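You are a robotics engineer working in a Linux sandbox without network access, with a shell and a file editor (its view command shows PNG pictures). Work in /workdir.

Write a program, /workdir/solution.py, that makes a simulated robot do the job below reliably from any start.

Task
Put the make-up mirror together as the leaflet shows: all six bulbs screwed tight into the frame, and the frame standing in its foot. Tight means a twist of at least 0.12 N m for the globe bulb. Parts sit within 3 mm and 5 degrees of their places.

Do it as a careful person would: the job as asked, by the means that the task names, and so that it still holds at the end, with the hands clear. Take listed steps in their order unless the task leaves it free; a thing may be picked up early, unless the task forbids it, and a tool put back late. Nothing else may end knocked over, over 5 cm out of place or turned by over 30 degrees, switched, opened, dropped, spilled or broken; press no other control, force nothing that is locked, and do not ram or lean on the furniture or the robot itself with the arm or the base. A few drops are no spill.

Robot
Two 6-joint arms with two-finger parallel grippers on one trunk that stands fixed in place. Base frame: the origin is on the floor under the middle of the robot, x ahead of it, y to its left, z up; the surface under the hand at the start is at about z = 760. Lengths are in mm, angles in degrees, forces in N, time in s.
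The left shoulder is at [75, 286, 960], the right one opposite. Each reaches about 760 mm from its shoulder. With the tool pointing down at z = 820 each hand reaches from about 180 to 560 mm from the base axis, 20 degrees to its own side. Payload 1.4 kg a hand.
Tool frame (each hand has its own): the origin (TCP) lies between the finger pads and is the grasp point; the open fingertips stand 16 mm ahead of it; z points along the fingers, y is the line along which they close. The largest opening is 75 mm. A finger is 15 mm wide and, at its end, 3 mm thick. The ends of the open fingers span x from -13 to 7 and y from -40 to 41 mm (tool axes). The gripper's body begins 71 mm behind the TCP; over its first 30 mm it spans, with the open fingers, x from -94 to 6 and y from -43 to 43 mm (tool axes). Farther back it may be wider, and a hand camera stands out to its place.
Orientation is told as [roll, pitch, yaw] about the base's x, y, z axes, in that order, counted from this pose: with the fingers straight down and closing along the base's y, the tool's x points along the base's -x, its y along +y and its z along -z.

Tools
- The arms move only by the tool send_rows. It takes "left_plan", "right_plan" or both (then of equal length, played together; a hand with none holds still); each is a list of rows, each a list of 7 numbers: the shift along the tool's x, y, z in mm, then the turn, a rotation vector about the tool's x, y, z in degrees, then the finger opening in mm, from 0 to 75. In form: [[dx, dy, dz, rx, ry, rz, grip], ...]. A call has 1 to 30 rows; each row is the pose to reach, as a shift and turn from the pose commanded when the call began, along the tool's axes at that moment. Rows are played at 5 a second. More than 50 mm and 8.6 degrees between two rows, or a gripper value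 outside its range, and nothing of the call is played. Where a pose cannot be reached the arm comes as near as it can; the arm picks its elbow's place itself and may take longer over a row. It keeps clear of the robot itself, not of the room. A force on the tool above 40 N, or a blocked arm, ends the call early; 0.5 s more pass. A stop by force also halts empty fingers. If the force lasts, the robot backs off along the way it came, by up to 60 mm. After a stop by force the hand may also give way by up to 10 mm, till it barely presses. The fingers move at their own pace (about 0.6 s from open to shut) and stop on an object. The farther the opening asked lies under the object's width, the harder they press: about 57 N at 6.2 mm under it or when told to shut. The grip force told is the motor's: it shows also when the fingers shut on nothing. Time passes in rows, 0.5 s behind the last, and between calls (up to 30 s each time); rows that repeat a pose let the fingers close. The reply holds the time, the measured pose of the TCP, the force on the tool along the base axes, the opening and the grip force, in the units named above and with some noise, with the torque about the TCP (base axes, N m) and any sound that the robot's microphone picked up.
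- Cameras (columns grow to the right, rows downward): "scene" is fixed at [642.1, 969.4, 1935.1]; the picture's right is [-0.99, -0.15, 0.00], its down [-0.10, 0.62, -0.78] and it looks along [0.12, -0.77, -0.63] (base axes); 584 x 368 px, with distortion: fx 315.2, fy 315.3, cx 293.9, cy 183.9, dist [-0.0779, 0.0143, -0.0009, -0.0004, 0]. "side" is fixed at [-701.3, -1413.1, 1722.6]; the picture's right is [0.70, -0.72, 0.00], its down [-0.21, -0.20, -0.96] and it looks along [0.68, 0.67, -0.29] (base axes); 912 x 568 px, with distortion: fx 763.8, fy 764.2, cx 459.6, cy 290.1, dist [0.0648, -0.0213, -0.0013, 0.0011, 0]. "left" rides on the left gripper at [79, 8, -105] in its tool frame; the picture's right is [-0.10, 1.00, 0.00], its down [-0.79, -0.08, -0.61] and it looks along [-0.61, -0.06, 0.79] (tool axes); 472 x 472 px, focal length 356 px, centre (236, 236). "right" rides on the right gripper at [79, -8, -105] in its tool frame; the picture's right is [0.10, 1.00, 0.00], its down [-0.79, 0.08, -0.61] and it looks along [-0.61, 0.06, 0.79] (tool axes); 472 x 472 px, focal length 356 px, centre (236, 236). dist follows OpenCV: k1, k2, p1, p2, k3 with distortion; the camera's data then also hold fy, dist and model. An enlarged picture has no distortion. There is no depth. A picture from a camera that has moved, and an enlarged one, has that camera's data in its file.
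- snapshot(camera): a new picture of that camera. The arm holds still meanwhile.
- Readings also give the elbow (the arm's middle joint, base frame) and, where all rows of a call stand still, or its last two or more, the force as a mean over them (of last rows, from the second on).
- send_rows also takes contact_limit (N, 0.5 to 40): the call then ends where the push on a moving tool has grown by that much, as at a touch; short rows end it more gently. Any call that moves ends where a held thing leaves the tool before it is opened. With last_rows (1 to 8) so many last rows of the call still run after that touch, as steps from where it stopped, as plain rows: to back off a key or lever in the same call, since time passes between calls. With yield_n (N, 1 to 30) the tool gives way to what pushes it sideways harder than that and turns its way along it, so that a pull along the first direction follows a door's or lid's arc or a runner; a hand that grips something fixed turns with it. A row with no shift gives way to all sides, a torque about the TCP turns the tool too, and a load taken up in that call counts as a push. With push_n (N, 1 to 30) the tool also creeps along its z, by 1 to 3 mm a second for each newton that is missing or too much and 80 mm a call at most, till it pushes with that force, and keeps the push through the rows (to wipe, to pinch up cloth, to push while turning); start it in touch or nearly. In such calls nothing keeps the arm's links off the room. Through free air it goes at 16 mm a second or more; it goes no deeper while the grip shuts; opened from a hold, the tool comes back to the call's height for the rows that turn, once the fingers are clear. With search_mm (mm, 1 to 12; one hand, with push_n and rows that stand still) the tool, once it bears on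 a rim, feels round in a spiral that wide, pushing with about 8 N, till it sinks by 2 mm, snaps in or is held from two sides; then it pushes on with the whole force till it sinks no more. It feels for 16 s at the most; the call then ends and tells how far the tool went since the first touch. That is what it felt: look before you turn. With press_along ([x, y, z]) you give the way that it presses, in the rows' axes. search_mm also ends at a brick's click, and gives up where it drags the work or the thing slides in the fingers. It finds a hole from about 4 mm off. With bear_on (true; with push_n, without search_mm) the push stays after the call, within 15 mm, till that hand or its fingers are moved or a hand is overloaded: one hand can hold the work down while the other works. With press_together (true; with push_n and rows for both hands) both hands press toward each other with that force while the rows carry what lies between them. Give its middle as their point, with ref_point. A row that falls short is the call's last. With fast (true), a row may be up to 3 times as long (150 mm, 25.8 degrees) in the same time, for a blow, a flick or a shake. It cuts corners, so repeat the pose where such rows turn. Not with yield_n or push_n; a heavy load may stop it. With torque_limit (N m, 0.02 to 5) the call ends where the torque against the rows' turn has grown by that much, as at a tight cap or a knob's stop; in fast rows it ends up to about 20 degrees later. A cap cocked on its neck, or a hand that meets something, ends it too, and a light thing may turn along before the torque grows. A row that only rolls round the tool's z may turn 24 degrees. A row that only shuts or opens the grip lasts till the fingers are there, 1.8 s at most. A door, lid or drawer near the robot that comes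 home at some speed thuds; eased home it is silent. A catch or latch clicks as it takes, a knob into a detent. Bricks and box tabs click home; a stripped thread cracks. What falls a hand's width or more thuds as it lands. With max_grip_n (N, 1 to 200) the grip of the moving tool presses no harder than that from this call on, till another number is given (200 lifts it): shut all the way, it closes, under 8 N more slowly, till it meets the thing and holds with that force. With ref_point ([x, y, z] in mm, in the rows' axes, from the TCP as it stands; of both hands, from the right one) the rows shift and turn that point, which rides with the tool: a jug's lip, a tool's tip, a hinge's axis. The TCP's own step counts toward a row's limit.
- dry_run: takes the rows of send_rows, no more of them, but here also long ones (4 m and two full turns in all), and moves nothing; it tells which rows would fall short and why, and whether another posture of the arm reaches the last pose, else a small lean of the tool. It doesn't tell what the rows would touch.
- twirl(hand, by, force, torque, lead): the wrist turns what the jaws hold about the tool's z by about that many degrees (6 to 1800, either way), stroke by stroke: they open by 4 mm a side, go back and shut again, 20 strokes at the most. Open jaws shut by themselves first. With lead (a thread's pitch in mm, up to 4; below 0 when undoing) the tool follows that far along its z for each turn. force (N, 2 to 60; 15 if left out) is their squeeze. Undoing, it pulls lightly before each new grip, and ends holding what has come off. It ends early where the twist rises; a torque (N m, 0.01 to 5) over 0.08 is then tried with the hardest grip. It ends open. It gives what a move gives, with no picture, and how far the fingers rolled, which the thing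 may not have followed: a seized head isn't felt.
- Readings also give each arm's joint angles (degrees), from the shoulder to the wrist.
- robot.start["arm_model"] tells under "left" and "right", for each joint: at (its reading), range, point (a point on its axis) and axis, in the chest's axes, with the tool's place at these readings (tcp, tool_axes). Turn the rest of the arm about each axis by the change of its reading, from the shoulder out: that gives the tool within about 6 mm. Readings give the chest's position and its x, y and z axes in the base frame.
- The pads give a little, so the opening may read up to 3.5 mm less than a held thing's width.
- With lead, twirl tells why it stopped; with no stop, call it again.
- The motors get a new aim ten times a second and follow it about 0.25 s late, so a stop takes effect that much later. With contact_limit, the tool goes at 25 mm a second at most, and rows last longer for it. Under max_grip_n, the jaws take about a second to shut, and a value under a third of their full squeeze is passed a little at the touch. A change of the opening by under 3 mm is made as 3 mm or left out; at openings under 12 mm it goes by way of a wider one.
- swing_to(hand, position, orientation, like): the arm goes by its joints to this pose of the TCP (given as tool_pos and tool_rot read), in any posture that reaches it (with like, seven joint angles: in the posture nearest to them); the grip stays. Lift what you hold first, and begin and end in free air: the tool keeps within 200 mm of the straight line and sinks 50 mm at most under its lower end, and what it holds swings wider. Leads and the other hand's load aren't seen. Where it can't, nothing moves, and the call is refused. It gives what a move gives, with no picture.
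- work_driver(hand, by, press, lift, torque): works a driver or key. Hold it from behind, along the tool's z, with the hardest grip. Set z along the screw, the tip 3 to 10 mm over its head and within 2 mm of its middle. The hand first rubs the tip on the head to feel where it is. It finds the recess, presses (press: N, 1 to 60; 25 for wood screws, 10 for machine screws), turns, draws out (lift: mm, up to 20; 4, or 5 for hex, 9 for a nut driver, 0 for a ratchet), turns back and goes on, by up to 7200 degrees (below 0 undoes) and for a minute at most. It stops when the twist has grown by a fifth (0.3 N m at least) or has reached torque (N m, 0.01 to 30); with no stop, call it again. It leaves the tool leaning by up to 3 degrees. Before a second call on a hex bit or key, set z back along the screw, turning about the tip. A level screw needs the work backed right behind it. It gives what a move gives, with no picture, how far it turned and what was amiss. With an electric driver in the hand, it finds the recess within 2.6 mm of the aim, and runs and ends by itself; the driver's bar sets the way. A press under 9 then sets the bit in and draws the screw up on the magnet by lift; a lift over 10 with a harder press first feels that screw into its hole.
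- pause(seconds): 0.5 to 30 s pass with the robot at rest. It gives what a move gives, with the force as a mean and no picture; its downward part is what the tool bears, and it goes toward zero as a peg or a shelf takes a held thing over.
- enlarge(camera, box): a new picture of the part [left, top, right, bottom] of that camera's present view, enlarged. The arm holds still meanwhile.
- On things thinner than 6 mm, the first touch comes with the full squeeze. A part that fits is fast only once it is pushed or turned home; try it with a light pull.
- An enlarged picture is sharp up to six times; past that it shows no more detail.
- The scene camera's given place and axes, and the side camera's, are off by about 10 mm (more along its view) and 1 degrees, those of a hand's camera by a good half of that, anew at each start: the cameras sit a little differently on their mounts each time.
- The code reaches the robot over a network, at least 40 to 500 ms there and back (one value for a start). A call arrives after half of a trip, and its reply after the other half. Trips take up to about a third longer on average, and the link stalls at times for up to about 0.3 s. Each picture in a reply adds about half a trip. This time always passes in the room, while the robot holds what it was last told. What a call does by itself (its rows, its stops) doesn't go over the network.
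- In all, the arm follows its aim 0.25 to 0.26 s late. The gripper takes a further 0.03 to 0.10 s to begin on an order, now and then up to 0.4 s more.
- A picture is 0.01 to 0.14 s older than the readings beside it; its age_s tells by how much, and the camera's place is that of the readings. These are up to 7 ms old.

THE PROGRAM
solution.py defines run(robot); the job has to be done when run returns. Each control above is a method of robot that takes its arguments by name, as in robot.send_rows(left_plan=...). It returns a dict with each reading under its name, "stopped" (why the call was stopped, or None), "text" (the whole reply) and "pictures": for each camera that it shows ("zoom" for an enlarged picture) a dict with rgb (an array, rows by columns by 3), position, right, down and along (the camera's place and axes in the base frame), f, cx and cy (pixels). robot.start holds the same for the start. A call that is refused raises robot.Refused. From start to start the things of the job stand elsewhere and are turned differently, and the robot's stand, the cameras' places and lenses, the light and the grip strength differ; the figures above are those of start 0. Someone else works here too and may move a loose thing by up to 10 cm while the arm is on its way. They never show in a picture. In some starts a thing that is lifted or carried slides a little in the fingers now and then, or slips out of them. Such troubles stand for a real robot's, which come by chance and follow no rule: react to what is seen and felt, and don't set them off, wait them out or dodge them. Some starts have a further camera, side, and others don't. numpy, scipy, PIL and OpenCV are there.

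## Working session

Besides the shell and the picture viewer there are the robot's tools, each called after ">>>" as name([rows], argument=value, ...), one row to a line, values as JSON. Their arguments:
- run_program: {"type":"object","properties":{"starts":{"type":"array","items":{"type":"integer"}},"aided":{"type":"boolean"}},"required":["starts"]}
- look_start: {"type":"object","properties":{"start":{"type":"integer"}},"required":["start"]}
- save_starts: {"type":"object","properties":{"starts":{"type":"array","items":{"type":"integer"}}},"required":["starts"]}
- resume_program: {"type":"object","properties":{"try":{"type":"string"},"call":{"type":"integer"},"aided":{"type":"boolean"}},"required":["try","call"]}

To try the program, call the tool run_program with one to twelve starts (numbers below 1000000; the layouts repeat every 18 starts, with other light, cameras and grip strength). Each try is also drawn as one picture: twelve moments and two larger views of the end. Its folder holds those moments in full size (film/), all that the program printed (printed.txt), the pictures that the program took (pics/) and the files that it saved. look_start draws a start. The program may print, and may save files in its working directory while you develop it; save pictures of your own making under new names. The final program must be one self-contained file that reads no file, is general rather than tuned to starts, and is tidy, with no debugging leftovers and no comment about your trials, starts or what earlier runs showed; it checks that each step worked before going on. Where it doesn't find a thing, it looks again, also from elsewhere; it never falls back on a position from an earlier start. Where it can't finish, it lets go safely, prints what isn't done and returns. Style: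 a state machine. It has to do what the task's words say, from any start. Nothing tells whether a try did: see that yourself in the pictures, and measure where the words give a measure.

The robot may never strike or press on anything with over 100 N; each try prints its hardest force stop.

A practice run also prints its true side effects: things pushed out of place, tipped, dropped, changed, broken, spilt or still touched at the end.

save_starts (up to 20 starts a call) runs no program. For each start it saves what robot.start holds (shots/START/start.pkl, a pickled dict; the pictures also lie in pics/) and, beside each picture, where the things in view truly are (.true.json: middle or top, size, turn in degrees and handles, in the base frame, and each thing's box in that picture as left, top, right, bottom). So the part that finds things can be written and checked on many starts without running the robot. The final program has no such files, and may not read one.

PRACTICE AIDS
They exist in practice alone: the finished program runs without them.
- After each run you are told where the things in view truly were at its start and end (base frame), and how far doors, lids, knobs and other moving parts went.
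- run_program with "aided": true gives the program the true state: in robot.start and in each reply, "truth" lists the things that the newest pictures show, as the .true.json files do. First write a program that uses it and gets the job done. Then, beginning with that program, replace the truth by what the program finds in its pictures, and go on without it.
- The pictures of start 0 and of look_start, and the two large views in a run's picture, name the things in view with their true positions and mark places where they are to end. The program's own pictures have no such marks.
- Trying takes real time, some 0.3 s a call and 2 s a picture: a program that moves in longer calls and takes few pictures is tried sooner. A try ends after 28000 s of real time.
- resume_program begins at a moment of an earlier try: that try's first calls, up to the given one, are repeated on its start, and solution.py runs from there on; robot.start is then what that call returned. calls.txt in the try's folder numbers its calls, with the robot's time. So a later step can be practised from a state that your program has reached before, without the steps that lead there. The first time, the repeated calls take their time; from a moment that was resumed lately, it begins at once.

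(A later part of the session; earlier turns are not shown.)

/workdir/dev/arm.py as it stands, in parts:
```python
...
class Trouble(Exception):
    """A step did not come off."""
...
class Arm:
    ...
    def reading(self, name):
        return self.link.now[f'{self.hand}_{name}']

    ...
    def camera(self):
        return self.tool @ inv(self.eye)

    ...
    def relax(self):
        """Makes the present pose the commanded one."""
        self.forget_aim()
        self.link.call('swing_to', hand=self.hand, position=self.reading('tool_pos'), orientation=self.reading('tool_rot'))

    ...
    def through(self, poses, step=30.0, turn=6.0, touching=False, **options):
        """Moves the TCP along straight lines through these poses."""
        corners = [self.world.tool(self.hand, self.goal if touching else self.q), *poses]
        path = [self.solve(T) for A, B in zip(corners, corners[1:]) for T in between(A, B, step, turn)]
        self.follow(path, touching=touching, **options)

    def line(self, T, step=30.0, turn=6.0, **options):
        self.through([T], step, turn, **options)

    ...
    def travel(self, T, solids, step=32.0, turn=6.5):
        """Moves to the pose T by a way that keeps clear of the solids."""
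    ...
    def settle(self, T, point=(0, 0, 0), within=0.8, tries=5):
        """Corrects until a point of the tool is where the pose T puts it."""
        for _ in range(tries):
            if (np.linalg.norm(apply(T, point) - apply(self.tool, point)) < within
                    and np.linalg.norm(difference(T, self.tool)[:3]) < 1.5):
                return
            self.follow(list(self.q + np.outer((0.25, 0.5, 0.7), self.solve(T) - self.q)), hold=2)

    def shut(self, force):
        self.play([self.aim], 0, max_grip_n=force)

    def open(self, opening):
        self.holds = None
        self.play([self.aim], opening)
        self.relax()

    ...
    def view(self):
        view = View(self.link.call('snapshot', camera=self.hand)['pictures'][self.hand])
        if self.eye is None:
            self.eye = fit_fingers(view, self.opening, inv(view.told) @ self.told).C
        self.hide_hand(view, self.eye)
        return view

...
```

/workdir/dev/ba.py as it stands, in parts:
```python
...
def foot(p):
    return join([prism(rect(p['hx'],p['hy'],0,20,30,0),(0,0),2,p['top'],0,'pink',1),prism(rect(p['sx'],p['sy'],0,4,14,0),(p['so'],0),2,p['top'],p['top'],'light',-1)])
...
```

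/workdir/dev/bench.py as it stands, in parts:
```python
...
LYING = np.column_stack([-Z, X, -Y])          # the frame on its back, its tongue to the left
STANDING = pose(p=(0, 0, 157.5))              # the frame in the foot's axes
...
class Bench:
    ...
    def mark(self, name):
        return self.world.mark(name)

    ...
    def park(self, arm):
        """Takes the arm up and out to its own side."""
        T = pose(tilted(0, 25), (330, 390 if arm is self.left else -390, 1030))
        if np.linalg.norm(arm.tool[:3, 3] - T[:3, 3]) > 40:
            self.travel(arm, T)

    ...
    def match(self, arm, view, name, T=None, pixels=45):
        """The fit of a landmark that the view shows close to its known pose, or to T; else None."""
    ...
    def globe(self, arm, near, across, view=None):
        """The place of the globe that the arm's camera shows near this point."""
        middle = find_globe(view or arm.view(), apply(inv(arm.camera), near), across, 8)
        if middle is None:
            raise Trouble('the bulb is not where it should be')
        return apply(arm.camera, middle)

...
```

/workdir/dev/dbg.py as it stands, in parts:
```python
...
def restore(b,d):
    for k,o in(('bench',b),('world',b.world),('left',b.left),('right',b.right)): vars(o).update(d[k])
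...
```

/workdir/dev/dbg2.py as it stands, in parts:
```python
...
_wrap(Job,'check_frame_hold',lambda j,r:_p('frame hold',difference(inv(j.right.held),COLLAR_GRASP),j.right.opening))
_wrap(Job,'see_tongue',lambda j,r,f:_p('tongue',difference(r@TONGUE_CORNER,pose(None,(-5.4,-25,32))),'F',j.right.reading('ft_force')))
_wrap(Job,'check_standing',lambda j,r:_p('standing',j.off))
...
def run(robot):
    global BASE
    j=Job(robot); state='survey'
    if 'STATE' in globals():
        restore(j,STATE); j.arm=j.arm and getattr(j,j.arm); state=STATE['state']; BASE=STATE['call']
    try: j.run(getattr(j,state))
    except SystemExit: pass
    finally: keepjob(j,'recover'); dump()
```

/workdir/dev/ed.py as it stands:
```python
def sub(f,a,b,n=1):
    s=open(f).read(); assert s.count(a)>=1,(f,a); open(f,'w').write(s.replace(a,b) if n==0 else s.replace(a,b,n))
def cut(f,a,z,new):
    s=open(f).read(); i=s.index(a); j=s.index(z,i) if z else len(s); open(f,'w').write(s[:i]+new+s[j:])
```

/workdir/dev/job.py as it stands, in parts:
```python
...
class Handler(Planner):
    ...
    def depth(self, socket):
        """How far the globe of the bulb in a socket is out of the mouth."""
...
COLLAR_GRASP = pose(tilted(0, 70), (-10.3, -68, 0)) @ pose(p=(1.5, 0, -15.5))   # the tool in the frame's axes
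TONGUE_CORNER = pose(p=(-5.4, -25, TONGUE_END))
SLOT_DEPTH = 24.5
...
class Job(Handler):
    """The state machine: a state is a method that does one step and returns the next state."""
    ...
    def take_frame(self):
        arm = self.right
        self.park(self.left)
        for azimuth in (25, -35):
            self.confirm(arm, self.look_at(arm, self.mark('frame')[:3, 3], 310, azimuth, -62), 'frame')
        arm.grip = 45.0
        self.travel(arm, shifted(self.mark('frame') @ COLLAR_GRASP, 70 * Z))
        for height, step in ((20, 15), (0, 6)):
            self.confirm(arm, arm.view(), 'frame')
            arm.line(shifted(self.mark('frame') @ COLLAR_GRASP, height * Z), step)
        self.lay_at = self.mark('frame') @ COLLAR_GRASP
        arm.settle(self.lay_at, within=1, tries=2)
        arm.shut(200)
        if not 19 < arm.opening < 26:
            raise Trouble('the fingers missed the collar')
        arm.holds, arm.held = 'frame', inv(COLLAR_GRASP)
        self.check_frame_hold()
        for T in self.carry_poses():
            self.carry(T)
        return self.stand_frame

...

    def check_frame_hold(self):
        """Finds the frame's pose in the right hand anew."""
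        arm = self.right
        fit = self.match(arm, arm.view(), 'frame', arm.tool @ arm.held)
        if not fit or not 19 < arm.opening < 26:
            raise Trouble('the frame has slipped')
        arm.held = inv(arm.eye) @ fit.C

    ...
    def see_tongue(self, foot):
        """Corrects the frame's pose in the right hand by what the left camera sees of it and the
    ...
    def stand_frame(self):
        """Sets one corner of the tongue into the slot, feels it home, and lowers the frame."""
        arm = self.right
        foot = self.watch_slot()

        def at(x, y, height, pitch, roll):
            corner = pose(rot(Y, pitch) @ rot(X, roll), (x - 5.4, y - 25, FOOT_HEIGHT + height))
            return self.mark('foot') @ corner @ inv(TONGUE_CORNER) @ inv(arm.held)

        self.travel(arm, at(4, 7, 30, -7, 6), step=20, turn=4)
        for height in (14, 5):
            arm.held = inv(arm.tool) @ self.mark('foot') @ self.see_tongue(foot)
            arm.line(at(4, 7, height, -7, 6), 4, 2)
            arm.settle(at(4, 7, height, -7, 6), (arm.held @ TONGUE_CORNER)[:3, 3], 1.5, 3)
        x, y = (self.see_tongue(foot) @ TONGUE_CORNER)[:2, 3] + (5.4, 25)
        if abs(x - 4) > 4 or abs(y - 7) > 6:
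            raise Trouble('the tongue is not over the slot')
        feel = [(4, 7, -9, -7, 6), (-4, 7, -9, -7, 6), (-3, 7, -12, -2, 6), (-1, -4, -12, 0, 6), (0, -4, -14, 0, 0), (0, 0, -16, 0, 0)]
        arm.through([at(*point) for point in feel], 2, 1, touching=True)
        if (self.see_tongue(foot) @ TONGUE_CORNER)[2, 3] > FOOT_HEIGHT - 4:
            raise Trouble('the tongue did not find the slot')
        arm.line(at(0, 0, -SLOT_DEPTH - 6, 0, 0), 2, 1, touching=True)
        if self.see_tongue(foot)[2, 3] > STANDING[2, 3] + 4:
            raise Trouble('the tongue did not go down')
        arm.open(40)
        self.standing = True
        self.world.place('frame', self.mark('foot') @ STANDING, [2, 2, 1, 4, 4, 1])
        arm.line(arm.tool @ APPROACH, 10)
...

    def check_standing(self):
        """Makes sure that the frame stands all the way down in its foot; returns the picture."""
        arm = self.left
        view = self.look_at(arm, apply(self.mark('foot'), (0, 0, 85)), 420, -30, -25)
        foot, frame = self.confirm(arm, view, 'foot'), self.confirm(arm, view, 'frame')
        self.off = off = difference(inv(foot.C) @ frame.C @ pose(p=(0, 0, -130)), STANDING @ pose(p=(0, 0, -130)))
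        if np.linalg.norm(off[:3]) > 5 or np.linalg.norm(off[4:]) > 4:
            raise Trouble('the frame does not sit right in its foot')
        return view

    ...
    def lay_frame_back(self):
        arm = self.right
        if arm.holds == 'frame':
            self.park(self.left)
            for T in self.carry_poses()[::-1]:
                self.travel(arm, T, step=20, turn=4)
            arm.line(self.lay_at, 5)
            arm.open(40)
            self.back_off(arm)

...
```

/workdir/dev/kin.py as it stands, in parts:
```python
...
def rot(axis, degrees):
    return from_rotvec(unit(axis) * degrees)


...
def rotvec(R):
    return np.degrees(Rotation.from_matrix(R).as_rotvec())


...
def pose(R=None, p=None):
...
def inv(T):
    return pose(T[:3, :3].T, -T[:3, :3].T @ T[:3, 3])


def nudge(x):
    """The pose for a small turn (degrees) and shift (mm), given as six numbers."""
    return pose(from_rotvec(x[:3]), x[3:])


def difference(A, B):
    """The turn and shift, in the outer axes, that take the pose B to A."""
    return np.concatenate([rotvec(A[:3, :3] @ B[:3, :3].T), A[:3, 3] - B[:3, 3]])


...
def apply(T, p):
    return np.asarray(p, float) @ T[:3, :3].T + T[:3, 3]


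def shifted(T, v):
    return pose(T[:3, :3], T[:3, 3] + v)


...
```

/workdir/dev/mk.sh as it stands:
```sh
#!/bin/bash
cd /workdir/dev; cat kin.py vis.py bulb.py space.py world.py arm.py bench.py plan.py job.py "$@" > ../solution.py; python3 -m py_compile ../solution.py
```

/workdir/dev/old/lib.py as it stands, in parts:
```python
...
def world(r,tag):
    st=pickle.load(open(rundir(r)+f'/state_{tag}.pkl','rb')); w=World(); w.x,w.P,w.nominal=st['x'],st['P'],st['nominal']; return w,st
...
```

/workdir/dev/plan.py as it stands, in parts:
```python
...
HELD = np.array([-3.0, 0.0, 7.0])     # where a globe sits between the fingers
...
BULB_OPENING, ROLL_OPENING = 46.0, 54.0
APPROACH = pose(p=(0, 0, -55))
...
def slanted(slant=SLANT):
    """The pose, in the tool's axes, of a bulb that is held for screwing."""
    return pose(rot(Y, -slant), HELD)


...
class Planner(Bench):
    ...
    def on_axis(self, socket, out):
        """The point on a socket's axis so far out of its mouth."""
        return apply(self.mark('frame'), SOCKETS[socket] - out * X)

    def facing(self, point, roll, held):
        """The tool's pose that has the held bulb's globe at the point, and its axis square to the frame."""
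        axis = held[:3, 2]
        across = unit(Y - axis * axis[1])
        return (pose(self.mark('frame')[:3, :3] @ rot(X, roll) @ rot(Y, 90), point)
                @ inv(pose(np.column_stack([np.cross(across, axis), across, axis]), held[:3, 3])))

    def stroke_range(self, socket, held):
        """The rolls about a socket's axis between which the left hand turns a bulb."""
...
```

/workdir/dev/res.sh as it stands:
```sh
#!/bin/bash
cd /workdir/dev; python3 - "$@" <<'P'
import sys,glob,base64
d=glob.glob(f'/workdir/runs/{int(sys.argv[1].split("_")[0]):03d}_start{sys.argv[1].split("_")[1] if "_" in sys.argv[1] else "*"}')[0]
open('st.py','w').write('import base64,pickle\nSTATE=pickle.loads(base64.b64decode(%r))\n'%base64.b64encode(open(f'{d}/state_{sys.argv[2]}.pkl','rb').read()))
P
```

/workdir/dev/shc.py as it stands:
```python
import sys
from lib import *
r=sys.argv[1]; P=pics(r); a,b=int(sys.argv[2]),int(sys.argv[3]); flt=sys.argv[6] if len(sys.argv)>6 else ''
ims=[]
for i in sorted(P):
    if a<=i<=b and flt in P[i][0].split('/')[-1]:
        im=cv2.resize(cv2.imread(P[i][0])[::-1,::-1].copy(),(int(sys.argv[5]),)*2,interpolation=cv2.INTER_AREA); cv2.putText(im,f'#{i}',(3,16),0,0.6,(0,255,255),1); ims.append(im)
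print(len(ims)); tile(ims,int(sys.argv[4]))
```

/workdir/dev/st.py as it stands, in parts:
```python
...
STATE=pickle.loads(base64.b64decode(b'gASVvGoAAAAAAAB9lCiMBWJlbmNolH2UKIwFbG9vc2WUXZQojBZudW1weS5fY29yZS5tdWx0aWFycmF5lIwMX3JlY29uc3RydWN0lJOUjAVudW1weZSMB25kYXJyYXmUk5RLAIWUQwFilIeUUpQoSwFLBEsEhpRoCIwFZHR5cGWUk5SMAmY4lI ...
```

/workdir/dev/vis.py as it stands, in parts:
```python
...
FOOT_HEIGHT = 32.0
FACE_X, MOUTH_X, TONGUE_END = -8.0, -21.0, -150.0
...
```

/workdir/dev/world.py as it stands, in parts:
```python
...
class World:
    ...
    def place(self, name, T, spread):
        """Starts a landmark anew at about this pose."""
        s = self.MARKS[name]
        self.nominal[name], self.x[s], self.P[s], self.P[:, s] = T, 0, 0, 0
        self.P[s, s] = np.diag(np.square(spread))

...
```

```bash
cd /workdir/dev; python3 - <<'E'
from ed import *
sub('job.py',"(x - 5.4, y - 25, FOOT_HEIGHT + height)","(x + 5.4, y - 25, FOOT_HEIGHT + height)")
sub('job.py',"at(4, 7, 30, -7, 6)","at(-4, 7, 30, 6, 6)")
sub('job.py',"at(4, 7, height, -7, 6)","at(-4, 7, height, 6, 6)",0)
sub('job.py',"[:2, 3] + (5.4, 25)","[:2, 3] + (-5.4, 25)")
sub('job.py',"abs(x - 4) > 4","abs(x + 4) > 4")
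cut('job.py',"        feel = [(4, 7","        arm.through([at","        feel = [(-5, 7, -9, 6, 6), (1, 7, -9, 6, 6), (0, 7, -11, 1, 6), (0, -4, -11, 0, 6), (0, -4, -14, 0, 0), (0, 0, -16, 0, 0)]\n")
sub('job.py',"TONGUE_CORNER = pose(p=(-5.4, -25, TONGUE_END))","TONGUE_CORNER = pose(p=(5.4, -25, TONGUE_END))")
sub('dbg2.py',"pose(None,(-5.4,-25,32))","pose(None,(5.4,-25,32))")
E
./mk.sh dbg.py st.py dbg2.py
```

```text
(no output)
```

>>> resume_program(try="031_start2", call=168)

```text
start 2: the program ran to its end; ended at 753 s after 199 calls; force stops 0; side effects: none; picture: runs/035_start2/film.png
truly, at the start (base frame, mm): pink mirror frame middle [515.0, -208.0, 818.0], turned 180.0 degrees; globe bulb middle [404.0, 41.0, 783.0], turned -90.0 degrees; globe bulb middle [500.0, 386.0, 783.0], turned 53.0 degrees; globe bulb middle [400.0, 176.0, 785.0], turned 44.0 degrees; globe bulb middle [427.0, 316.0, 785.0], turned -50.0 degrees; globe bulb middle [477.0, 58.0, 786.0], turned -58.0 degrees; globe bulb middle [460.0, 130.0, 786.0], turned 111.0 degrees; mirror kit board middle [515.0, 30.0, 782.0], turned -90.0 degrees; pink mirror foot middle [575.0, 30.0, 785.0], turned -90.0 degrees
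truly, at the end (base frame, mm): pink mirror frame middle [503.0, -175.0, 818.0], turned -155.0 degrees; globe bulb middle [558.0, 253.0, 800.0], turned 31.0 degrees; globe bulb middle [500.0, 386.0, 783.0], turned 53.0 degrees; globe bulb middle [483.0, 311.0, 800.0], turned -120.0 degrees; globe bulb middle [427.0, 315.0, 785.0], turned -50.0 degrees; globe bulb middle [553.0, 311.0, 800.0], turned -23.0 degrees; globe bulb middle [489.0, 253.0, 800.0], turned 28.0 degrees; pink mirror foot middle [571.0, 25.0, 785.0], turned -90.0 degrees; mirror kit board middle [515.0, 30.0, 782.0], turned -90.0 degrees; mirror kit leaflet middle [743.0, 30.0, 893.0], turned -90.0 degrees
did not go down
recover call 219 t 493.4
  #57 frame hold [22.23  1.5  -1.77 -2.67 -2.07  3.11] 20.7
  #59 frame hold [22.25  1.7  -1.43 -2.35 -2.25  3.15] 20.7
stand_frame call 229 t 509.4
  #67 tongue [  4.99   7.41  -1.64 -11.72   5.99  23.56] F [-4.5, -2.8, -3.2]
  #73 tongue [ 5.96  6.04  0.18 -5.19 10.05 11.71] F [1.9, 2.1, -3.5]
  #78 tongue [ 5.9   5.99 -0.45 -4.    5.52  6.33] F [-0.5, -0.4, 0.1]
  #82 tongue [ 0.79  1.57  0.28 -0.15 -0.66 -7.63] F [-4.3, -3.2, -2.9]
  #85 tongue [  0.6    1.6    0.2   -0.12  -0.68 -19.5 ] F [0.6, -0.7, 0.2]
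stand_frame: the tongue did not go down
recover call 253 t 551.5
  #91 frame hold [22.4   3.05 -1.38 -2.34 -2.22  3.24] 20.7
  #93 frame hold [22.45  3.72 -1.03 -2.08 -2.49  3.67] 20.7
stand_frame call 263 t 567.3
  #101 tongue [  3.57   9.58  -0.68 -17.5    4.49  19.72] F [-3.2, -3.1, -3.0]
  #105 tongue [ 6.12  6.25  0.12 -6.05 10.57 13.39] F [1.9, 1.3, -1.6]
  #109 tongue [ 6.2   6.13 -0.28 -4.52  6.89  4.69] F [-3.1, -0.7, -1.2]
  #113 tongue [ 1.32  1.85  0.67 -0.1  -0.17 -7.45] F [-4.0, -3.6, -2.9]
  #116 tongue [ 1.08  2.82  0.66 -0.23  0.23 -9.47] F [-1.2, -1.4, 2.9]
stand_frame: the tongue did not go down
recover call 284 t 603.7
  #122 frame hold [22.98  1.66 -1.29 -2.34 -3.05  4.24] 20.7
  #124 frame hold [23.1   3.28 -0.48 -1.89 -3.66  5.5 ] 20.7
stand_frame call 294 t 619.7
  #132 tongue [  5.15   7.78  -0.8  -12.84   8.03  22.63] F [-4.5, -4.5, -2.3]
  #137 tongue [ 6.3   5.89  0.35 -5.26 11.26 13.94] F [0.6, 0.2, -0.1]
  #140 tongue [ 5.79  6.16  0.11 -5.74  7.62  4.77] F [-1.0, 0.8, -0.5]
  #144 tongue [ 0.66  1.56  0.56 -0.57 -0.19 -9.89] F [-3.6, -3.5, -2.9]
  #147 tongue [  0.56   2.43   0.61  -0.54  -0.04 -11.94] F [-1.5, -2.2, 2.6]
stand_frame: the tongue did not go down
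recover call 315 t 655.7
  #153 frame hold [22.62  2.7  -1.34 -2.53 -2.98  4.71] 20.7
  #155 frame hold [22.74  4.95  0.64 -1.47 -4.13  5.73] 20.7
stand_frame call 325 t 671.5
  #163 tongue [  4.2    9.25   0.95 -16.57   5.22  21.98] F [-3.8, -3.2, -3.3]
  #169 tongue [ 6.27  5.97  0.1  -4.68 10.12 13.89] F [1.8, 1.8, -2.1]
  #173 tongue [ 6.02  6.22 -0.29 -5.28  7.62  5.8 ] F [-0.4, 0.0, -0.5]
  #177 tongue [ 0.93  1.    0.51  0.51 -0.28 -8.93] F [-3.7, -3.0, -2.2]
  #180 tongue [  0.64   1.     0.61   0.52   0.47 -16.9 ] F [-1.1, -0.5, 1.8]
stand_frame: the tongue did not go down
give_up call 348 t 711.6
Not done: the frame does not stand in its foot.
Not done: 6 bulbs are not screwed tight, and the mirror is unchecked.
```

```bash
cd /workdir/dev; head -16 ../runs/035_start2/printed.txt | cut -c1-200; python3 shc.py 35_2 1 60 5 330 zoom
```

```text
stand_frame call 168 t 407.0
  #6 tongue [  1.8    8.83   1.07 -12.58   2.67  25.87] F [-4.4, -4.0, -3.6]
  #12 tongue [ 6.03  6.11  0.02 -4.71  9.75 14.04] F [3.9, 3.8, -2.6]
  #18 tongue [ 6.03  6.05 -0.58 -4.23  4.88  5.49] F [-2.5, -0.4, -2.3]
  #22 tongue [-0.93  1.51  1.12  0.13  1.22 -3.5 ] F [-4.4, -4.2, -1.3]
stand_frame: the tongue did not find the slot
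recover call 190 t 444.6
  #28 frame hold [10.73  1.15 -0.99 -2.14 -0.72  1.4 ] 21.8
  #30 frame hold [21.78 -0.45 -1.13 -2.88 -2.23  1.42] 20.7
stand_frame call 200 t 461.1
  #38 tongue [ 5.58  5.65 -0.51 -6.25 12.45 28.52] F [-4.6, -3.8, -3.2]
  #41 tongue [ 5.98  6.48 -0.43 -6.34  9.2  14.3 ] F [0.0, 1.1, -0.6]
  #44 tongue [ 6.2   6.19 -0.4  -4.24  7.08  6.02] F [-0.3, 1.0, -0.3]
  #48 tongue [ 0.8   1.48  0.45 -0.03 -0.29 -8.7 ] F [-5.0, -3.6, -1.5]
  #51 tongue [  0.45   1.91   0.42   0.02  -0.17 -15.27] F [-1.0, -1.9, 2.2]
stand_frame: the tongue did not go down
11
```

View /workdir/tmp/a.png

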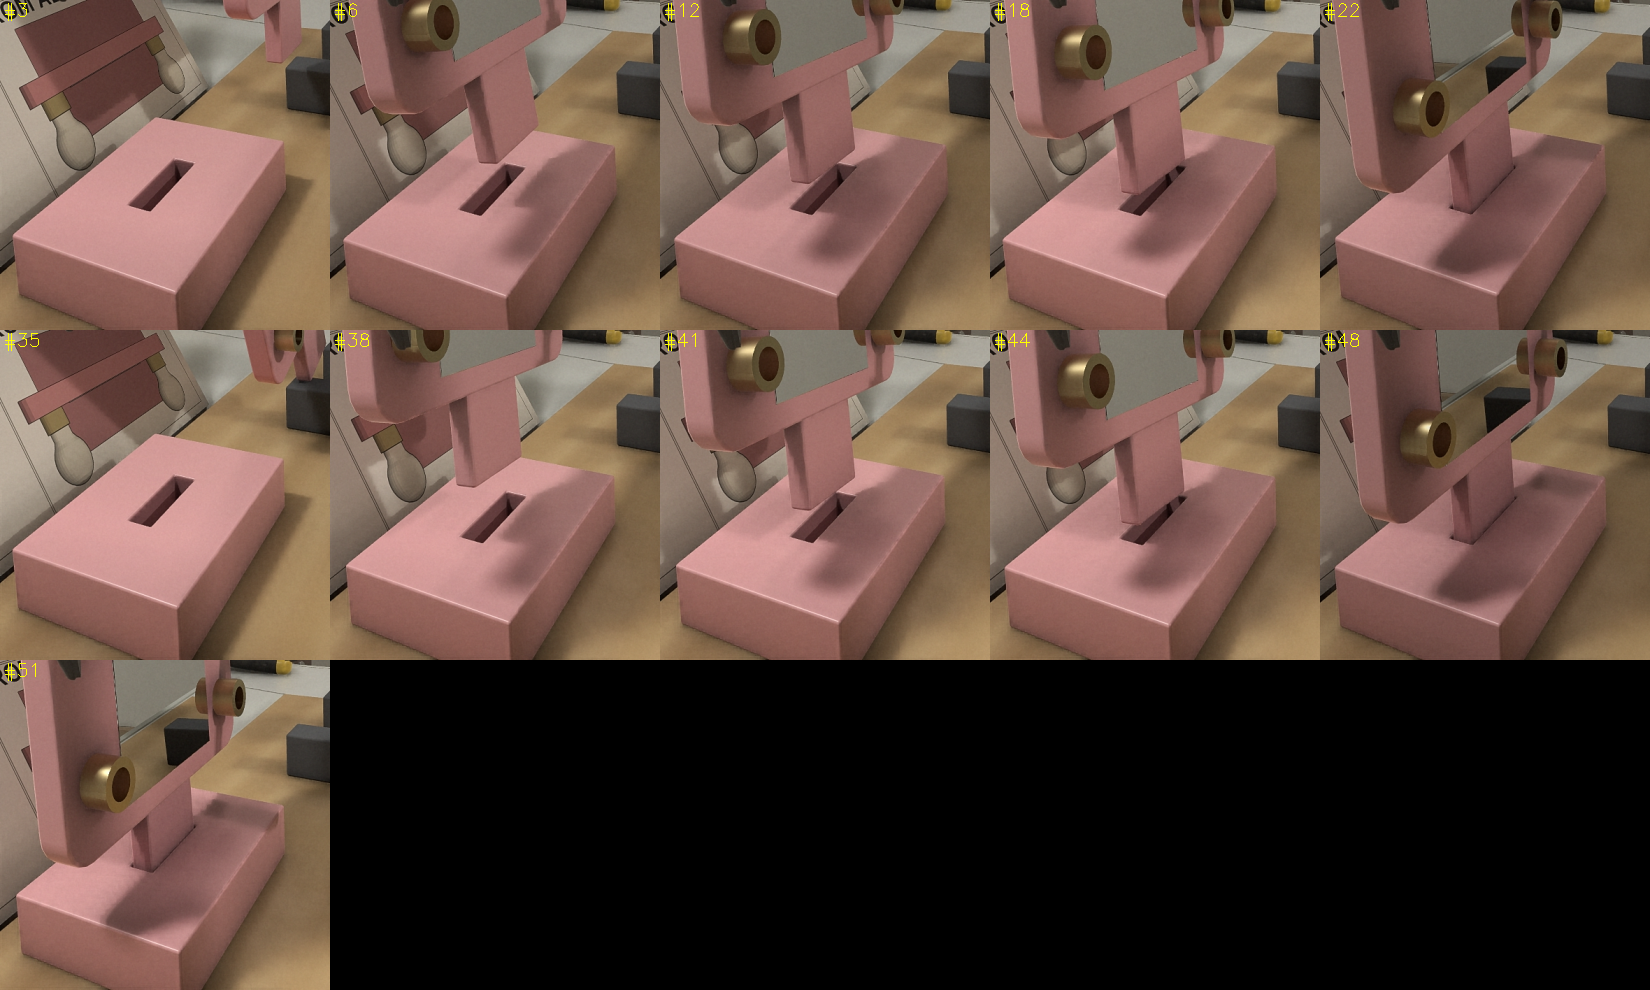

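```bash
cd /workdir/dev; python3 - <<'E'
from ed import *
cut('job.py',"        if (self.see_tongue(foot) @ TONGUE_CORNER)[2, 3] > FOOT_HEIGHT - 4:","    def check_standing","""        if self.see_tongue(foot)[2, 3] > STANDING[2, 3] + SLOT_DEPTH - 2.5:
            raise Trouble('the tongue did not find the slot')
        self.lower_frame(foot)
        arm.open(40)
        self.standing = True
        self.world.place('frame', self.mark('foot') @ STANDING, [2, 2, 1, 4, 4, 1])
        arm.line(arm.tool @ APPROACH, 10)
        self.park(arm)
        self.check_standing()
        return self.choose

    def lower_frame(self, foot):
        \"\"\"Rocks the frame down its slot, and takes the strain off the arm between the pushes.\"\"\"
        arm = self.right
        for _ in range(5):
            F = self.see_tongue(foot)
            if F[2, 3] < STANDING[2, 3] + 2:
                return
            arm.relax()
            mouth = inv(arm.tool) @ self.mark('foot') @ pose(p=(0, 0, FOOT_HEIGHT))
            upright, way = -rotvec(F[:3, :3]) * [1, 1, 0], min(F[2, 3] - STANDING[2, 3], 10)
            rocking = [(0, -1.5, 0.3), (1, 0, 0.5), (0, 1, 0.7), (-1, 0, 0.9), (0, -1.5, 1), (0, 0, 1)]
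            arm.through([arm.tool @ mouth @ nudge([*upright + (roll, pitch, 0), 0, 0, -way * part]) @ inv(mouth)
                         for roll, pitch, part in rocking], 3, 1, touching=True)

""")
cut('job.py',"        self.lay_at = self.mark('frame') @ COLLAR_GRASP","        arm.shut(200)","""        self.lay_at = self.mark('frame')
        arm.settle(self.lay_at @ COLLAR_GRASP, within=1, tries=2)
""")
cut('job.py',"        for T in self.carry_poses():","    def check_frame_hold","""        for F in self.carry_poses():
            self.carry(F)
        return self.stand_frame

    def carry_poses(self):
        \"\"\"The frame's poses on the way from its rests to beside the foot.\"\"\"
        halfway = pose(rot(Y, -50) @ LYING, apply(self.board, (-20, -250, 176))) @ pose(p=(15, 68, 0))
        return [shifted(self.lay_at, 55 * Z), halfway, pose(p=apply(self.board, (45, -150, 216)))]

    def carry(self, F):
        self.travel(self.right, F @ inv(self.right.held), step=20, turn=4)
        self.check_frame_hold()

""")
sub('job.py',"""            for T in self.carry_poses()[::-1]:
                self.travel(arm, T, step=20, turn=4)
            arm.line(self.lay_at, 5)
""","""            for F in self.carry_poses()[::-1]:
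                self.carry(F)
            arm.line(self.lay_at @ inv(arm.held), 5)
""")
sub('dbg2.py',"BASE=STATE['call']","BASE=STATE['call']; j.troubles=TROUBLES if 'TROUBLES' in globals() else 0")
E
./mk.sh dbg.py st.py dbg2.py
```

```text
(no output)
```

>>> resume_program(try="031_start2", call=168)

```text
start 2: the program ran to its end; ended at 3256 s after 1477 calls; force stops 0; side effects: none; picture: runs/036_start2/film.png
truly, at the start (base frame, mm): pink mirror frame middle [515.0, -208.0, 818.0], turned 180.0 degrees; globe bulb middle [404.0, 41.0, 783.0], turned -90.0 degrees; globe bulb middle [500.0, 386.0, 783.0], turned 53.0 degrees; globe bulb middle [400.0, 176.0, 785.0], turned 44.0 degrees; globe bulb middle [427.0, 316.0, 785.0], turned -50.0 degrees; globe bulb middle [477.0, 58.0, 786.0], turned -58.0 degrees; globe bulb middle [460.0, 130.0, 786.0], turned 111.0 degrees; mirror kit board middle [515.0, 30.0, 782.0], turned -90.0 degrees; pink mirror foot middle [575.0, 30.0, 785.0], turned -90.0 degrees
truly, at the end (base frame, mm): pink mirror frame middle [566.0, 28.0, 904.0], turned -89.0 degrees; globe bulb middle [534.0, 96.0, 996.0], turned -89.0 degrees; globe bulb middle [539.0, 96.0, 856.0], turned -87.0 degrees; globe bulb middle [539.0, -40.0, 926.0], turned -88.0 degrees; globe bulb middle [541.0, -40.0, 856.0], turned -88.0 degrees; globe bulb middle [537.0, 96.0, 926.0], turned -89.0 degrees; globe bulb middle [536.0, -40.0, 996.0], turned -89.0 degrees
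922 depth 22.9
  #951 depth 22.4
  #979 depth 22.4
  #1008 depth 22.4
  #1019 depth 22.4
  #1039 depth 22.4
  #1044 twists [0.15 0.08 0.12 0.19 0.12 0.1  0.13 0.17 0.17 0.11 0.14 0.11 0.14 0.25 0.24 0.23 0.25 0.2  0.29 0.19 0.31 0.27]
fetch call 1212 t 2412.7
  #1049 left again (34,292,32 -71/-15) (34,293,32 -72/-15)
  #1059 picked [-2.66 -0.09  3.49] meant [-3. -0.  7.] open 32.2 z [ 0.23 -0.69 -0.69] axis [-0.47 -0.    0.88]
start_bulb call 1227 t 2448.1
  #1061 watch 2 [ 65.39 -15.6 ] 339 (-70, 15)
  #1066 shift [-0.2  -0.4  -1.16]
  #1070 bulb [-49.86   0.56  -3.59] tip [-0.41 -5.12] hold [-2.63 -1.41  2.34] slant 25.9 side 0.8
  #1076 bulb [-38.08   2.69   0.27] tip [ 2.64 -0.26] hold [-2.76 -0.59  2.16] slant 25.9 side 0.8
  #1080 bulb [-39.11   0.76  -0.57] tip [ 0.67 -1.18] hold [-2.74 -0.57  2.03] slant 25.9 side 0.8
  #1080 lined up, error [-0.75 -1.88  1.11]
  #1084 bulb [-28.74   0.07  -1.32] tip [ 0.21 -1.03] hold [-2.54 -0.51  2.06] slant 25.9 side 0.8
screw call 1256 t 2497.2
  #1097 depth 28.6
  #1126 depth 26.8
  #1155 depth 24.8
  #1184 depth 22.9
  #1213 depth 22.4
  #1224 depth 22.4
  #1244 depth 22.3
  #1255 depth 22.4
  #1260 twists [0.15 0.13 0.11 0.17 0.11 0.13 0.12 0.11 0.11 0.18 0.19 0.25 0.27 0.22 0.25 0.32 0.28]
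fetch call 1428 t 2829.7
  #1265 left again (35,230,31 -15/-15) (37,231,31 -18/-15)
  #1273 picked [ 0.24 -0.12  6.77] meant [-3. -0.  7.] open 32.2 z [ 0.69 -0.23 -0.68] axis [-0.47 -0.    0.88]
start_bulb call 1441 t 2860.0
  #1275 watch 4 [ 65.26 -15.52] 339 (-70, 15)
  #1280 shift [-2.22 -0.59 -0.26]
  #1284 bulb [-45.85   0.54  -1.25] tip [-3.57 -3.1 ] hold [ 0.65 -1.44 10.27] slant 20.2 side 0.3
  #1288 bulb [-37.69   1.52   0.42] tip [1.4  0.06] hold [ 1.29 -1.2   9.68] slant 20.2 side 0.3
  #1288 lined up, error [-0.62 -2.09  1.38]
  #1292 bulb [-31.19   0.23  -2.89] tip [ 0.46 -1.23] hold [ 0.56 -1.25 10.47] slant 20.2 side 0.3
  #1296 bulb [-30.84   0.52  -3.91] tip [ 0.69 -1.95] hold [ 0.52 -1.29 10.35] slant 20.2 side 0.3
  #1300 bulb [-28.73   1.09  -1.22] tip [ 1.66 -0.  ] hold [ 0.96 -0.95 10.07] slant 20.2 side 0.3
screw call 1472 t 2914.4
  #1313 depth 28.7
  #1342 depth 26.6
  #1370 depth 24.7
  #1399 depth 22.7
  #1428 depth 22.3
  #1457 depth 22.3
  #1468 depth 22.3
  #1473 twists [0.16 0.16 0.16 0.14 0.16 0.2  0.14 0.15 0.12 0.22 0.25 0.22 0.28 0.29 0.2  0.32 0.38]
check call 1641 t 3244.3
  #1476 standing [ 0.13 -1.1  -0.5  -3.08  1.82  2.24]
The mirror stands in its foot, with all six bulbs tight.
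```

```bash
cd /workdir/dev; cp -r /workdir/dev /workdir/tmp/dev_036; grep -v "depth\|again\|fetch\|watch" ../runs/036_start2/printed.txt | head -75 | cut -c1-170; grep depth ../runs/036_start2/printed.txt | awk '{printf "%s ", $3}'
```

```text
stand_frame call 168 t 407.0
  #6 tongue [ 6.59  6.36  0.73 -5.37 15.62 29.71] F [-4.0, -3.9, -3.7]
  #9 tongue [ 6.18  6.37  0.13 -6.8  10.81 14.28] F [0.9, 0.2, 0.6]
  #13 tongue [ 5.97  6.04 -0.61 -3.83  6.77  5.48] F [-1.3, 0.9, -0.5]
  #17 tongue [ 0.26  1.93  0.24 -0.29  1.69 -8.27] F [-3.6, -4.3, -2.4]
  #19 tongue [ 0.26  1.96  0.27 -0.38  1.87 -8.22] F [-3.6, -4.3, -2.4]
  #23 tongue [ -0.21  -1.28   0.44   0.88   1.56 -22.69] F [-3.0, -1.4, -1.6]
  #29 standing [-0.9   0.09 -0.73 -1.71  0.67  0.52]
  #41 picked [-0.54  0.06  6.51] meant [-3.  0.  7.] open 32.2 z [ 0.68  0.55 -0.49] axis [-0.47  0.    0.88]
start_bulb call 209 t 483.6
  #48 shift [ 1.44 -0.9   1.08]
  #52 bulb [-48.13  -0.01  -1.42] tip [ 0.5  -3.95] hold [-0.1  -0.2   5.89] slant 27.0 side 4.4
  #57 bulb [-38.21   0.05  -0.51] tip [-0.04 -0.76] hold [ 0.09 -0.21  5.94] slant 27.0 side 4.4
  #57 lined up, error [-0.56 -0.37  0.04]
  #61 bulb [-29.33   0.25  -0.46] tip [-0.01 -0.29] hold [0.34 0.08 5.15] slant 27.0 side 4.4
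screw call 233 t 524.8
  #316 twists [0.2  0.22 0.2  0.07 0.16 0.12 0.17 0.16 0.1  0.17 0.22 0.15 0.32 0.22 0.29 0.35 0.3  0.31 0.21 0.31 0.31 0.42 0.29 0.32 0.41]
  #329 picked [-1.28 -0.1   6.1 ] meant [-3. -0.  7.] open 32.2 z [ 0.25 -0.74 -0.62] axis [-0.41 -0.    0.91]
start_bulb call 497 t 1035.6
  #336 shift [ 1.53 -0.85  2.4 ]
  #340 bulb [-47.26   0.47  -2.14] tip [-2.   -3.06] hold [0.71 0.34 6.31] slant 19.3 side 0.4
  #346 bulb [-37.52   2.62   0.05] tip [2.62 0.34] hold [0.66 0.29 6.35] slant 19.3 side 0.4
  #351 bulb [-38.76  -0.48  -0.33] tip [-0.59  0.04] hold [0.93 0.02 6.39] slant 19.3 side 0.4
  #351 lined up, error [-1.68 -1.74  0.37]
  #355 bulb [-31.55  -0.84  -0.99] tip [-1.11  1.53] hold [0.78 0.59 6.41] slant 19.3 side 0.4
  #359 bulb [-28.96   0.43   0.28] tip [0.14 2.38] hold [0.58 0.16 6.57] slant 19.3 side 0.4
screw call 531 t 1093.2
  #559 twists [0.17 0.18 0.19 0.18 0.18 0.2  0.19 0.23 0.17 0.13 0.27 0.3  0.3  0.32 0.34 0.29 0.31 0.29 0.35 0.32]
  #572 picked [-1.21 -0.14  6.36] meant [-3. -0.  7.] open 32.2 z [ 0.71 -0.21 -0.67] axis [-0.47 -0.    0.88]
start_bulb call 740 t 1506.2
  #579 shift [-0.13 -0.72  0.3 ]
  #583 bulb [-45.8    1.64  -2.84] tip [-1.16 -4.32] hold [-4.56 -3.19 12.84] slant 23.2 side -0.1
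  #587 bulb [-37.53   0.95   1.23] tip [0.82 0.47] hold [-1.6  -1.4  10.46] slant 23.2 side -0.1
  #587 lined up, error [-1.43 -1.45  1.52]
  #591 bulb [-31.06   0.14  -2.44] tip [ 0.07 -1.26] hold [-4.81 -2.77 14.17] slant 23.2 side -0.1
  #595 bulb [-31.19  -0.29  -3.1 ] tip [-0.45 -1.82] hold [-4.04 -2.64 13.48] slant 23.2 side -0.1
  #599 bulb [-28.26   1.28  -2.61] tip [ 0.87 -2.02] hold [-3.72 -2.57 12.98] slant 23.2 side -0.1
screw call 771 t 1561.2
  #780 twists [0.15 0.18 0.2  0.2  0.18 0.16 0.18 0.19 0.17 0.28 0.28 0.29 0.18 0.23 0.21 0.28 0.32 0.36]
  #794 picked [-2.25 -0.09  8.15] meant [-3.  0.  7.] open 32.2 z [-0.04  0.63 -0.77] axis [-0.53  0.    0.85]
start_bulb call 962 t 1941.1
  #801 shift [-0.38 -1.04  3.42]
  #805 bulb [-48.38   0.3   -0.07] tip [-1.18 -0.55] hold [-0.89  0.4   6.43] slant 29.8 side -0.0
  #809 bulb [-37.6    2.65  -0.2 ] tip [ 2.2  -0.09] hold [-0.36  0.44  5.64] slant 29.8 side -0.0
  #814 bulb [-39.97  -1.29  -0.75] tip [-1.49 -0.6 ] hold [-1.56  0.6   7.73] slant 29.8 side -0.0
  #818 bulb [-40.05  -1.35  -0.48] tip [-1.44 -0.35] hold [-1.75  0.67  8.07] slant 29.8 side -0.0
  #818 lined up, error [1.39 0.56 0.31]
  #822 bulb [-29.15   0.19  -0.17] tip [-0.1   0.19] hold [-0.6   0.47  5.63] slant 29.8 side -0.0
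screw call 994 t 1991.3
  #1044 twists [0.15 0.08 0.12 0.19 0.12 0.1  0.13 0.17 0.17 0.11 0.14 0.11 0.14 0.25 0.24 0.23 0.25 0.2  0.29 0.19 0.31 0.27]
  #1059 picked [-2.66 -0.09  3.49] meant [-3. -0.  7.] open 32.2 z [ 0.23 -0.69 -0.69] axis [-0.47 -0.    0.88]
start_bulb call 1227 t 2448.1
  #1066 shift [-0.2  -0.4  -1.16]
  #1070 bulb [-49.86   0.56  -3.59] tip [-0.41 -5.12] hold [-2.63 -1.41  2.34] slant 25.9 side 0.8
  #1076 bulb [-38.08   2.69   0.27] tip [ 2.64 -0.26] hold [-2.76 -0.59  2.16] slant 25.9 side 0.8
  #1080 bulb [-39.11   0.76  -0.57] tip [ 0.67 -1.18] hold [-2.74 -0.57  2.03] slant 25.9 side 0.8
  #1080 lined up, error [-0.75 -1.88  1.11]
  #1084 bulb [-28.74   0.07  -1.32] tip [ 0.21 -1.03] hold [-2.54 -0.51  2.06] slant 25.9 side 0.8
screw call 1256 t 2497.2
  #1260 twists [0.15 0.13 0.11 0.17 0.11 0.13 0.12 0.11 0.11 0.18 0.19 0.25 0.27 0.22 0.25 0.32 0.28]
  #1273 picked [ 0.24 -0.12  6.77] meant [-3. -0.  7.] open 32.2 z [ 0.69 -0.23 -0.68] axis [-0.47 -0.    0.88]
start_bulb call 1441 t 2860.0
  #1280 shift [-2.22 -0.59 -0.26]
  #1284 bulb [-45.85   0.54  -1.25] tip [-3.57 -3.1 ] hold [ 0.65 -1.44 10.27] slant 20.2 side 0.3
  #1288 bulb [-37.69   1.52   0.42] tip [1.4  0.06] hold [ 1.29 -1.2   9.68] slant 20.2 side 0.3
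  #1288 lined up, error [-0.62 -2.09  1.38]
  #1292 bulb [-31.19   0.23  -2.89] tip [ 0.46 -1.23] hold [ 0.56 -1.25 10.47] slant 20.2 side 0.3
  #1296 bulb [-30.84   0.52  -3.91] tip [ 0.69 -1.95] hold [ 0.52 -1.29 10.35] slant 20.2 side 0.3
  #1300 bulb [-28.73   1.09  -1.22] tip [ 1.66 -0.  ] hold [ 0.96 -0.95 10.07] slant 20.2 side 0.3
screw call 1472 t 2914.4
  #1473 twists [0.16 0.16 0.16 0.14 0.16 0.2  0.14 0.15 0.12 0.22 0.25 0.22 0.28 0.29 0.2  0.32 0.38]
check call 1641 t 3244.3
  #1476 standing [ 0.13 -1.1  -0.5  -3.08  1.82  2.24]
The mirror stands in its foot, with all six bulbs tight.
28.8 26.8 24.9 22.9 22.4 22.4 22.4 22.3 22.4 22.4 22.4 22.5 28.8 26.7 24.7 22.8 22.3 22.3 22.3 22.2 29.3 27.1 25.2 23.1 22.6 22.5 22.6 28.7 26.8 24.8 22.9 22.4 22.4 22.4 22.4 22.4 28.6 26.8 24.8 22.9 22.4 22.4 22.3 22.4 28.7 26.6 24.7 22.7 22.3 22.3 22.3 
```

View /workdir/runs/036_start2/film.png

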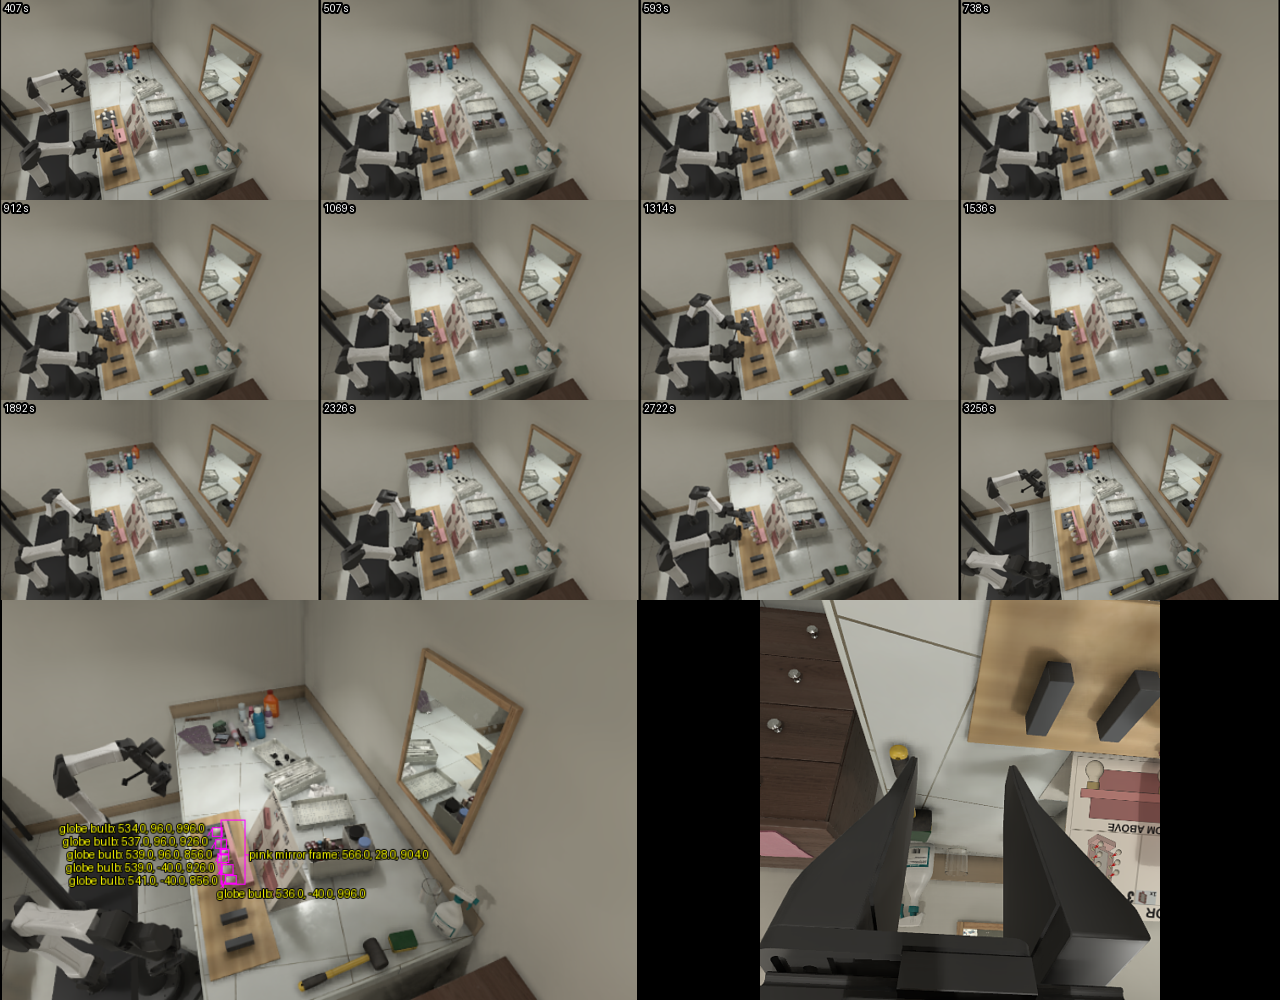

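```bash
cd /workdir/dev; ls -l --time-style=full-iso ../runs/035_start2/printed.txt ../runs/036_start2/printed.txt ../runs/036_start2/pics | awk '{print $7,$9}' | sed -n '1,5p;$p'; grep "^fetch\|^screw" ../runs/036_start2/printed.txt | head -4; cat > e20.py <<'E'

def run(robot):
    j=Job(robot); restore(j,STATE); arm=j.left; socket=j.socket; held=slanted()
    first,last=j.stroke_range(socket,held); inward=j.mark('frame')[:3,0]
    arm.line(j.facing(j.globe(arm,j.on_axis(socket,27),12),last,held),8,3); shift=np.zeros(3)
    for grip in [6]*8+[4,4,6,6,8,8,10,10,12,12,15,15,20,20,25,30,40]:
        end=j.globe(arm,apply(arm.tool,HELD),9)
        j.roll((last,first),(end,end-shift),held)
        start=j.globe(arm,apply(arm.tool,HELD),9)
        shift=end-start-inward*(inward@(end-start))
        arm.settle(j.facing(start,first,held),HELD,0.8,2)
        out=j.depth(socket)
        arm.shut(grip); g=arm.reading('grasp_force')
        j.roll((first,last),(start,start+shift+1.5*inward),held,touching=True)
        m=-inward@arm.reading('moment'); v=j.right.view(); f=j.match(j.right,v,'frame')
        print(grip,g,arm.reading('grasp_force'),'out %.2f twist %.2f'%(out,m),'lag',arm.goal-arm.q,'frame',f and difference(j.right.camera@f.C,j.mark('frame')))
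        arm.open(ROLL_OPENING)
E
./res.sh 36_2 233; ./mk.sh dbg.py st.py e20.py
```

```text
07:30:38.886829116 ../runs/035_start2/printed.txt
07:55:01.459739315 ../runs/036_start2/printed.txt
 
 
 
00:00:00.000000000 997_left.png
fetch call 197 t 457.2
screw call 233 t 524.8
fetch call 484 t 1004.8
screw call 531 t 1093.2
```

>>> resume_program(try="036_start2", call=233)

```text
start 2: the program crashed; ended at 525 s after 1 calls; force stops 0; side effects: glam frame on the floor; picture: runs/037_start2/film.png
truly, at the start (base frame, mm): pink mirror frame middle [515.0, -208.0, 818.0], turned 180.0 degrees; globe bulb middle [404.0, 41.0, 783.0], turned -90.0 degrees; globe bulb middle [500.0, 386.0, 783.0], turned 53.0 degrees; globe bulb middle [400.0, 176.0, 785.0], turned 44.0 degrees; globe bulb middle [427.0, 316.0, 785.0], turned -50.0 degrees; globe bulb middle [477.0, 58.0, 786.0], turned -58.0 degrees; globe bulb middle [460.0, 130.0, 786.0], turned 111.0 degrees; mirror kit board middle [515.0, 30.0, 782.0], turned -90.0 degrees; pink mirror foot middle [575.0, 30.0, 785.0], turned -90.0 degrees
truly, at the end (base frame, mm): pink mirror frame middle [574.0, 51.0, 14.0], turned 28.0 degrees; globe bulb middle [558.0, 253.0, 800.0], turned 31.0 degrees; globe bulb middle [500.0, 387.0, 783.0], turned 54.0 degrees; globe bulb middle [482.0, 311.0, 800.0], turned -129.0 degrees; globe bulb middle [544.0, -39.0, 815.0], turned -63.0 degrees; globe bulb middle [553.0, 311.0, 800.0], turned -23.0 degrees; globe bulb middle [489.0, 253.0, 800.0], turned 32.0 degrees; pink mirror foot middle [574.0, 29.0, 785.0], turned -90.0 degrees; mirror kit board middle [515.0, 30.0, 782.0], turned -90.0 degrees; mirror kit leaflet middle [743.0,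 30.0, 893.0], turned -90.0 degrees; eye pencil middle [869.0, -68.0, 835.0], turned -89.0 degrees; slim lipstick cap middle [886.0, 7.0, 828.0], turned 170.0 degrees; lip crayon middle [894.0, -67.0, 827.0], turned -91.0 degrees; blusher brush middle [914.0, -71.0, 833.0], turned -89.0 degrees; lipstick cap middle [913.0, 27.0, 814.0], turned 176.0 degrees; liner brush middle [945.0, -84.0, 847.0], turned -89.0 degrees
Traceback (most recent call last):
  File "solution.py", line 1906, in run
    arm.line(j.facing(j.globe(arm,j.on_axis(socket,27),12),last,held),8,3); shift=np.zeros(3)
                      ~~~~~~~^^^^^^^^^^^^^^^^^^^^^^^^^^^^^
  File "solution.py", line 1141, in globe
    raise Trouble('the bulb is not where it should be')
<run_path>.Trouble: the bulb is not where it should be
```

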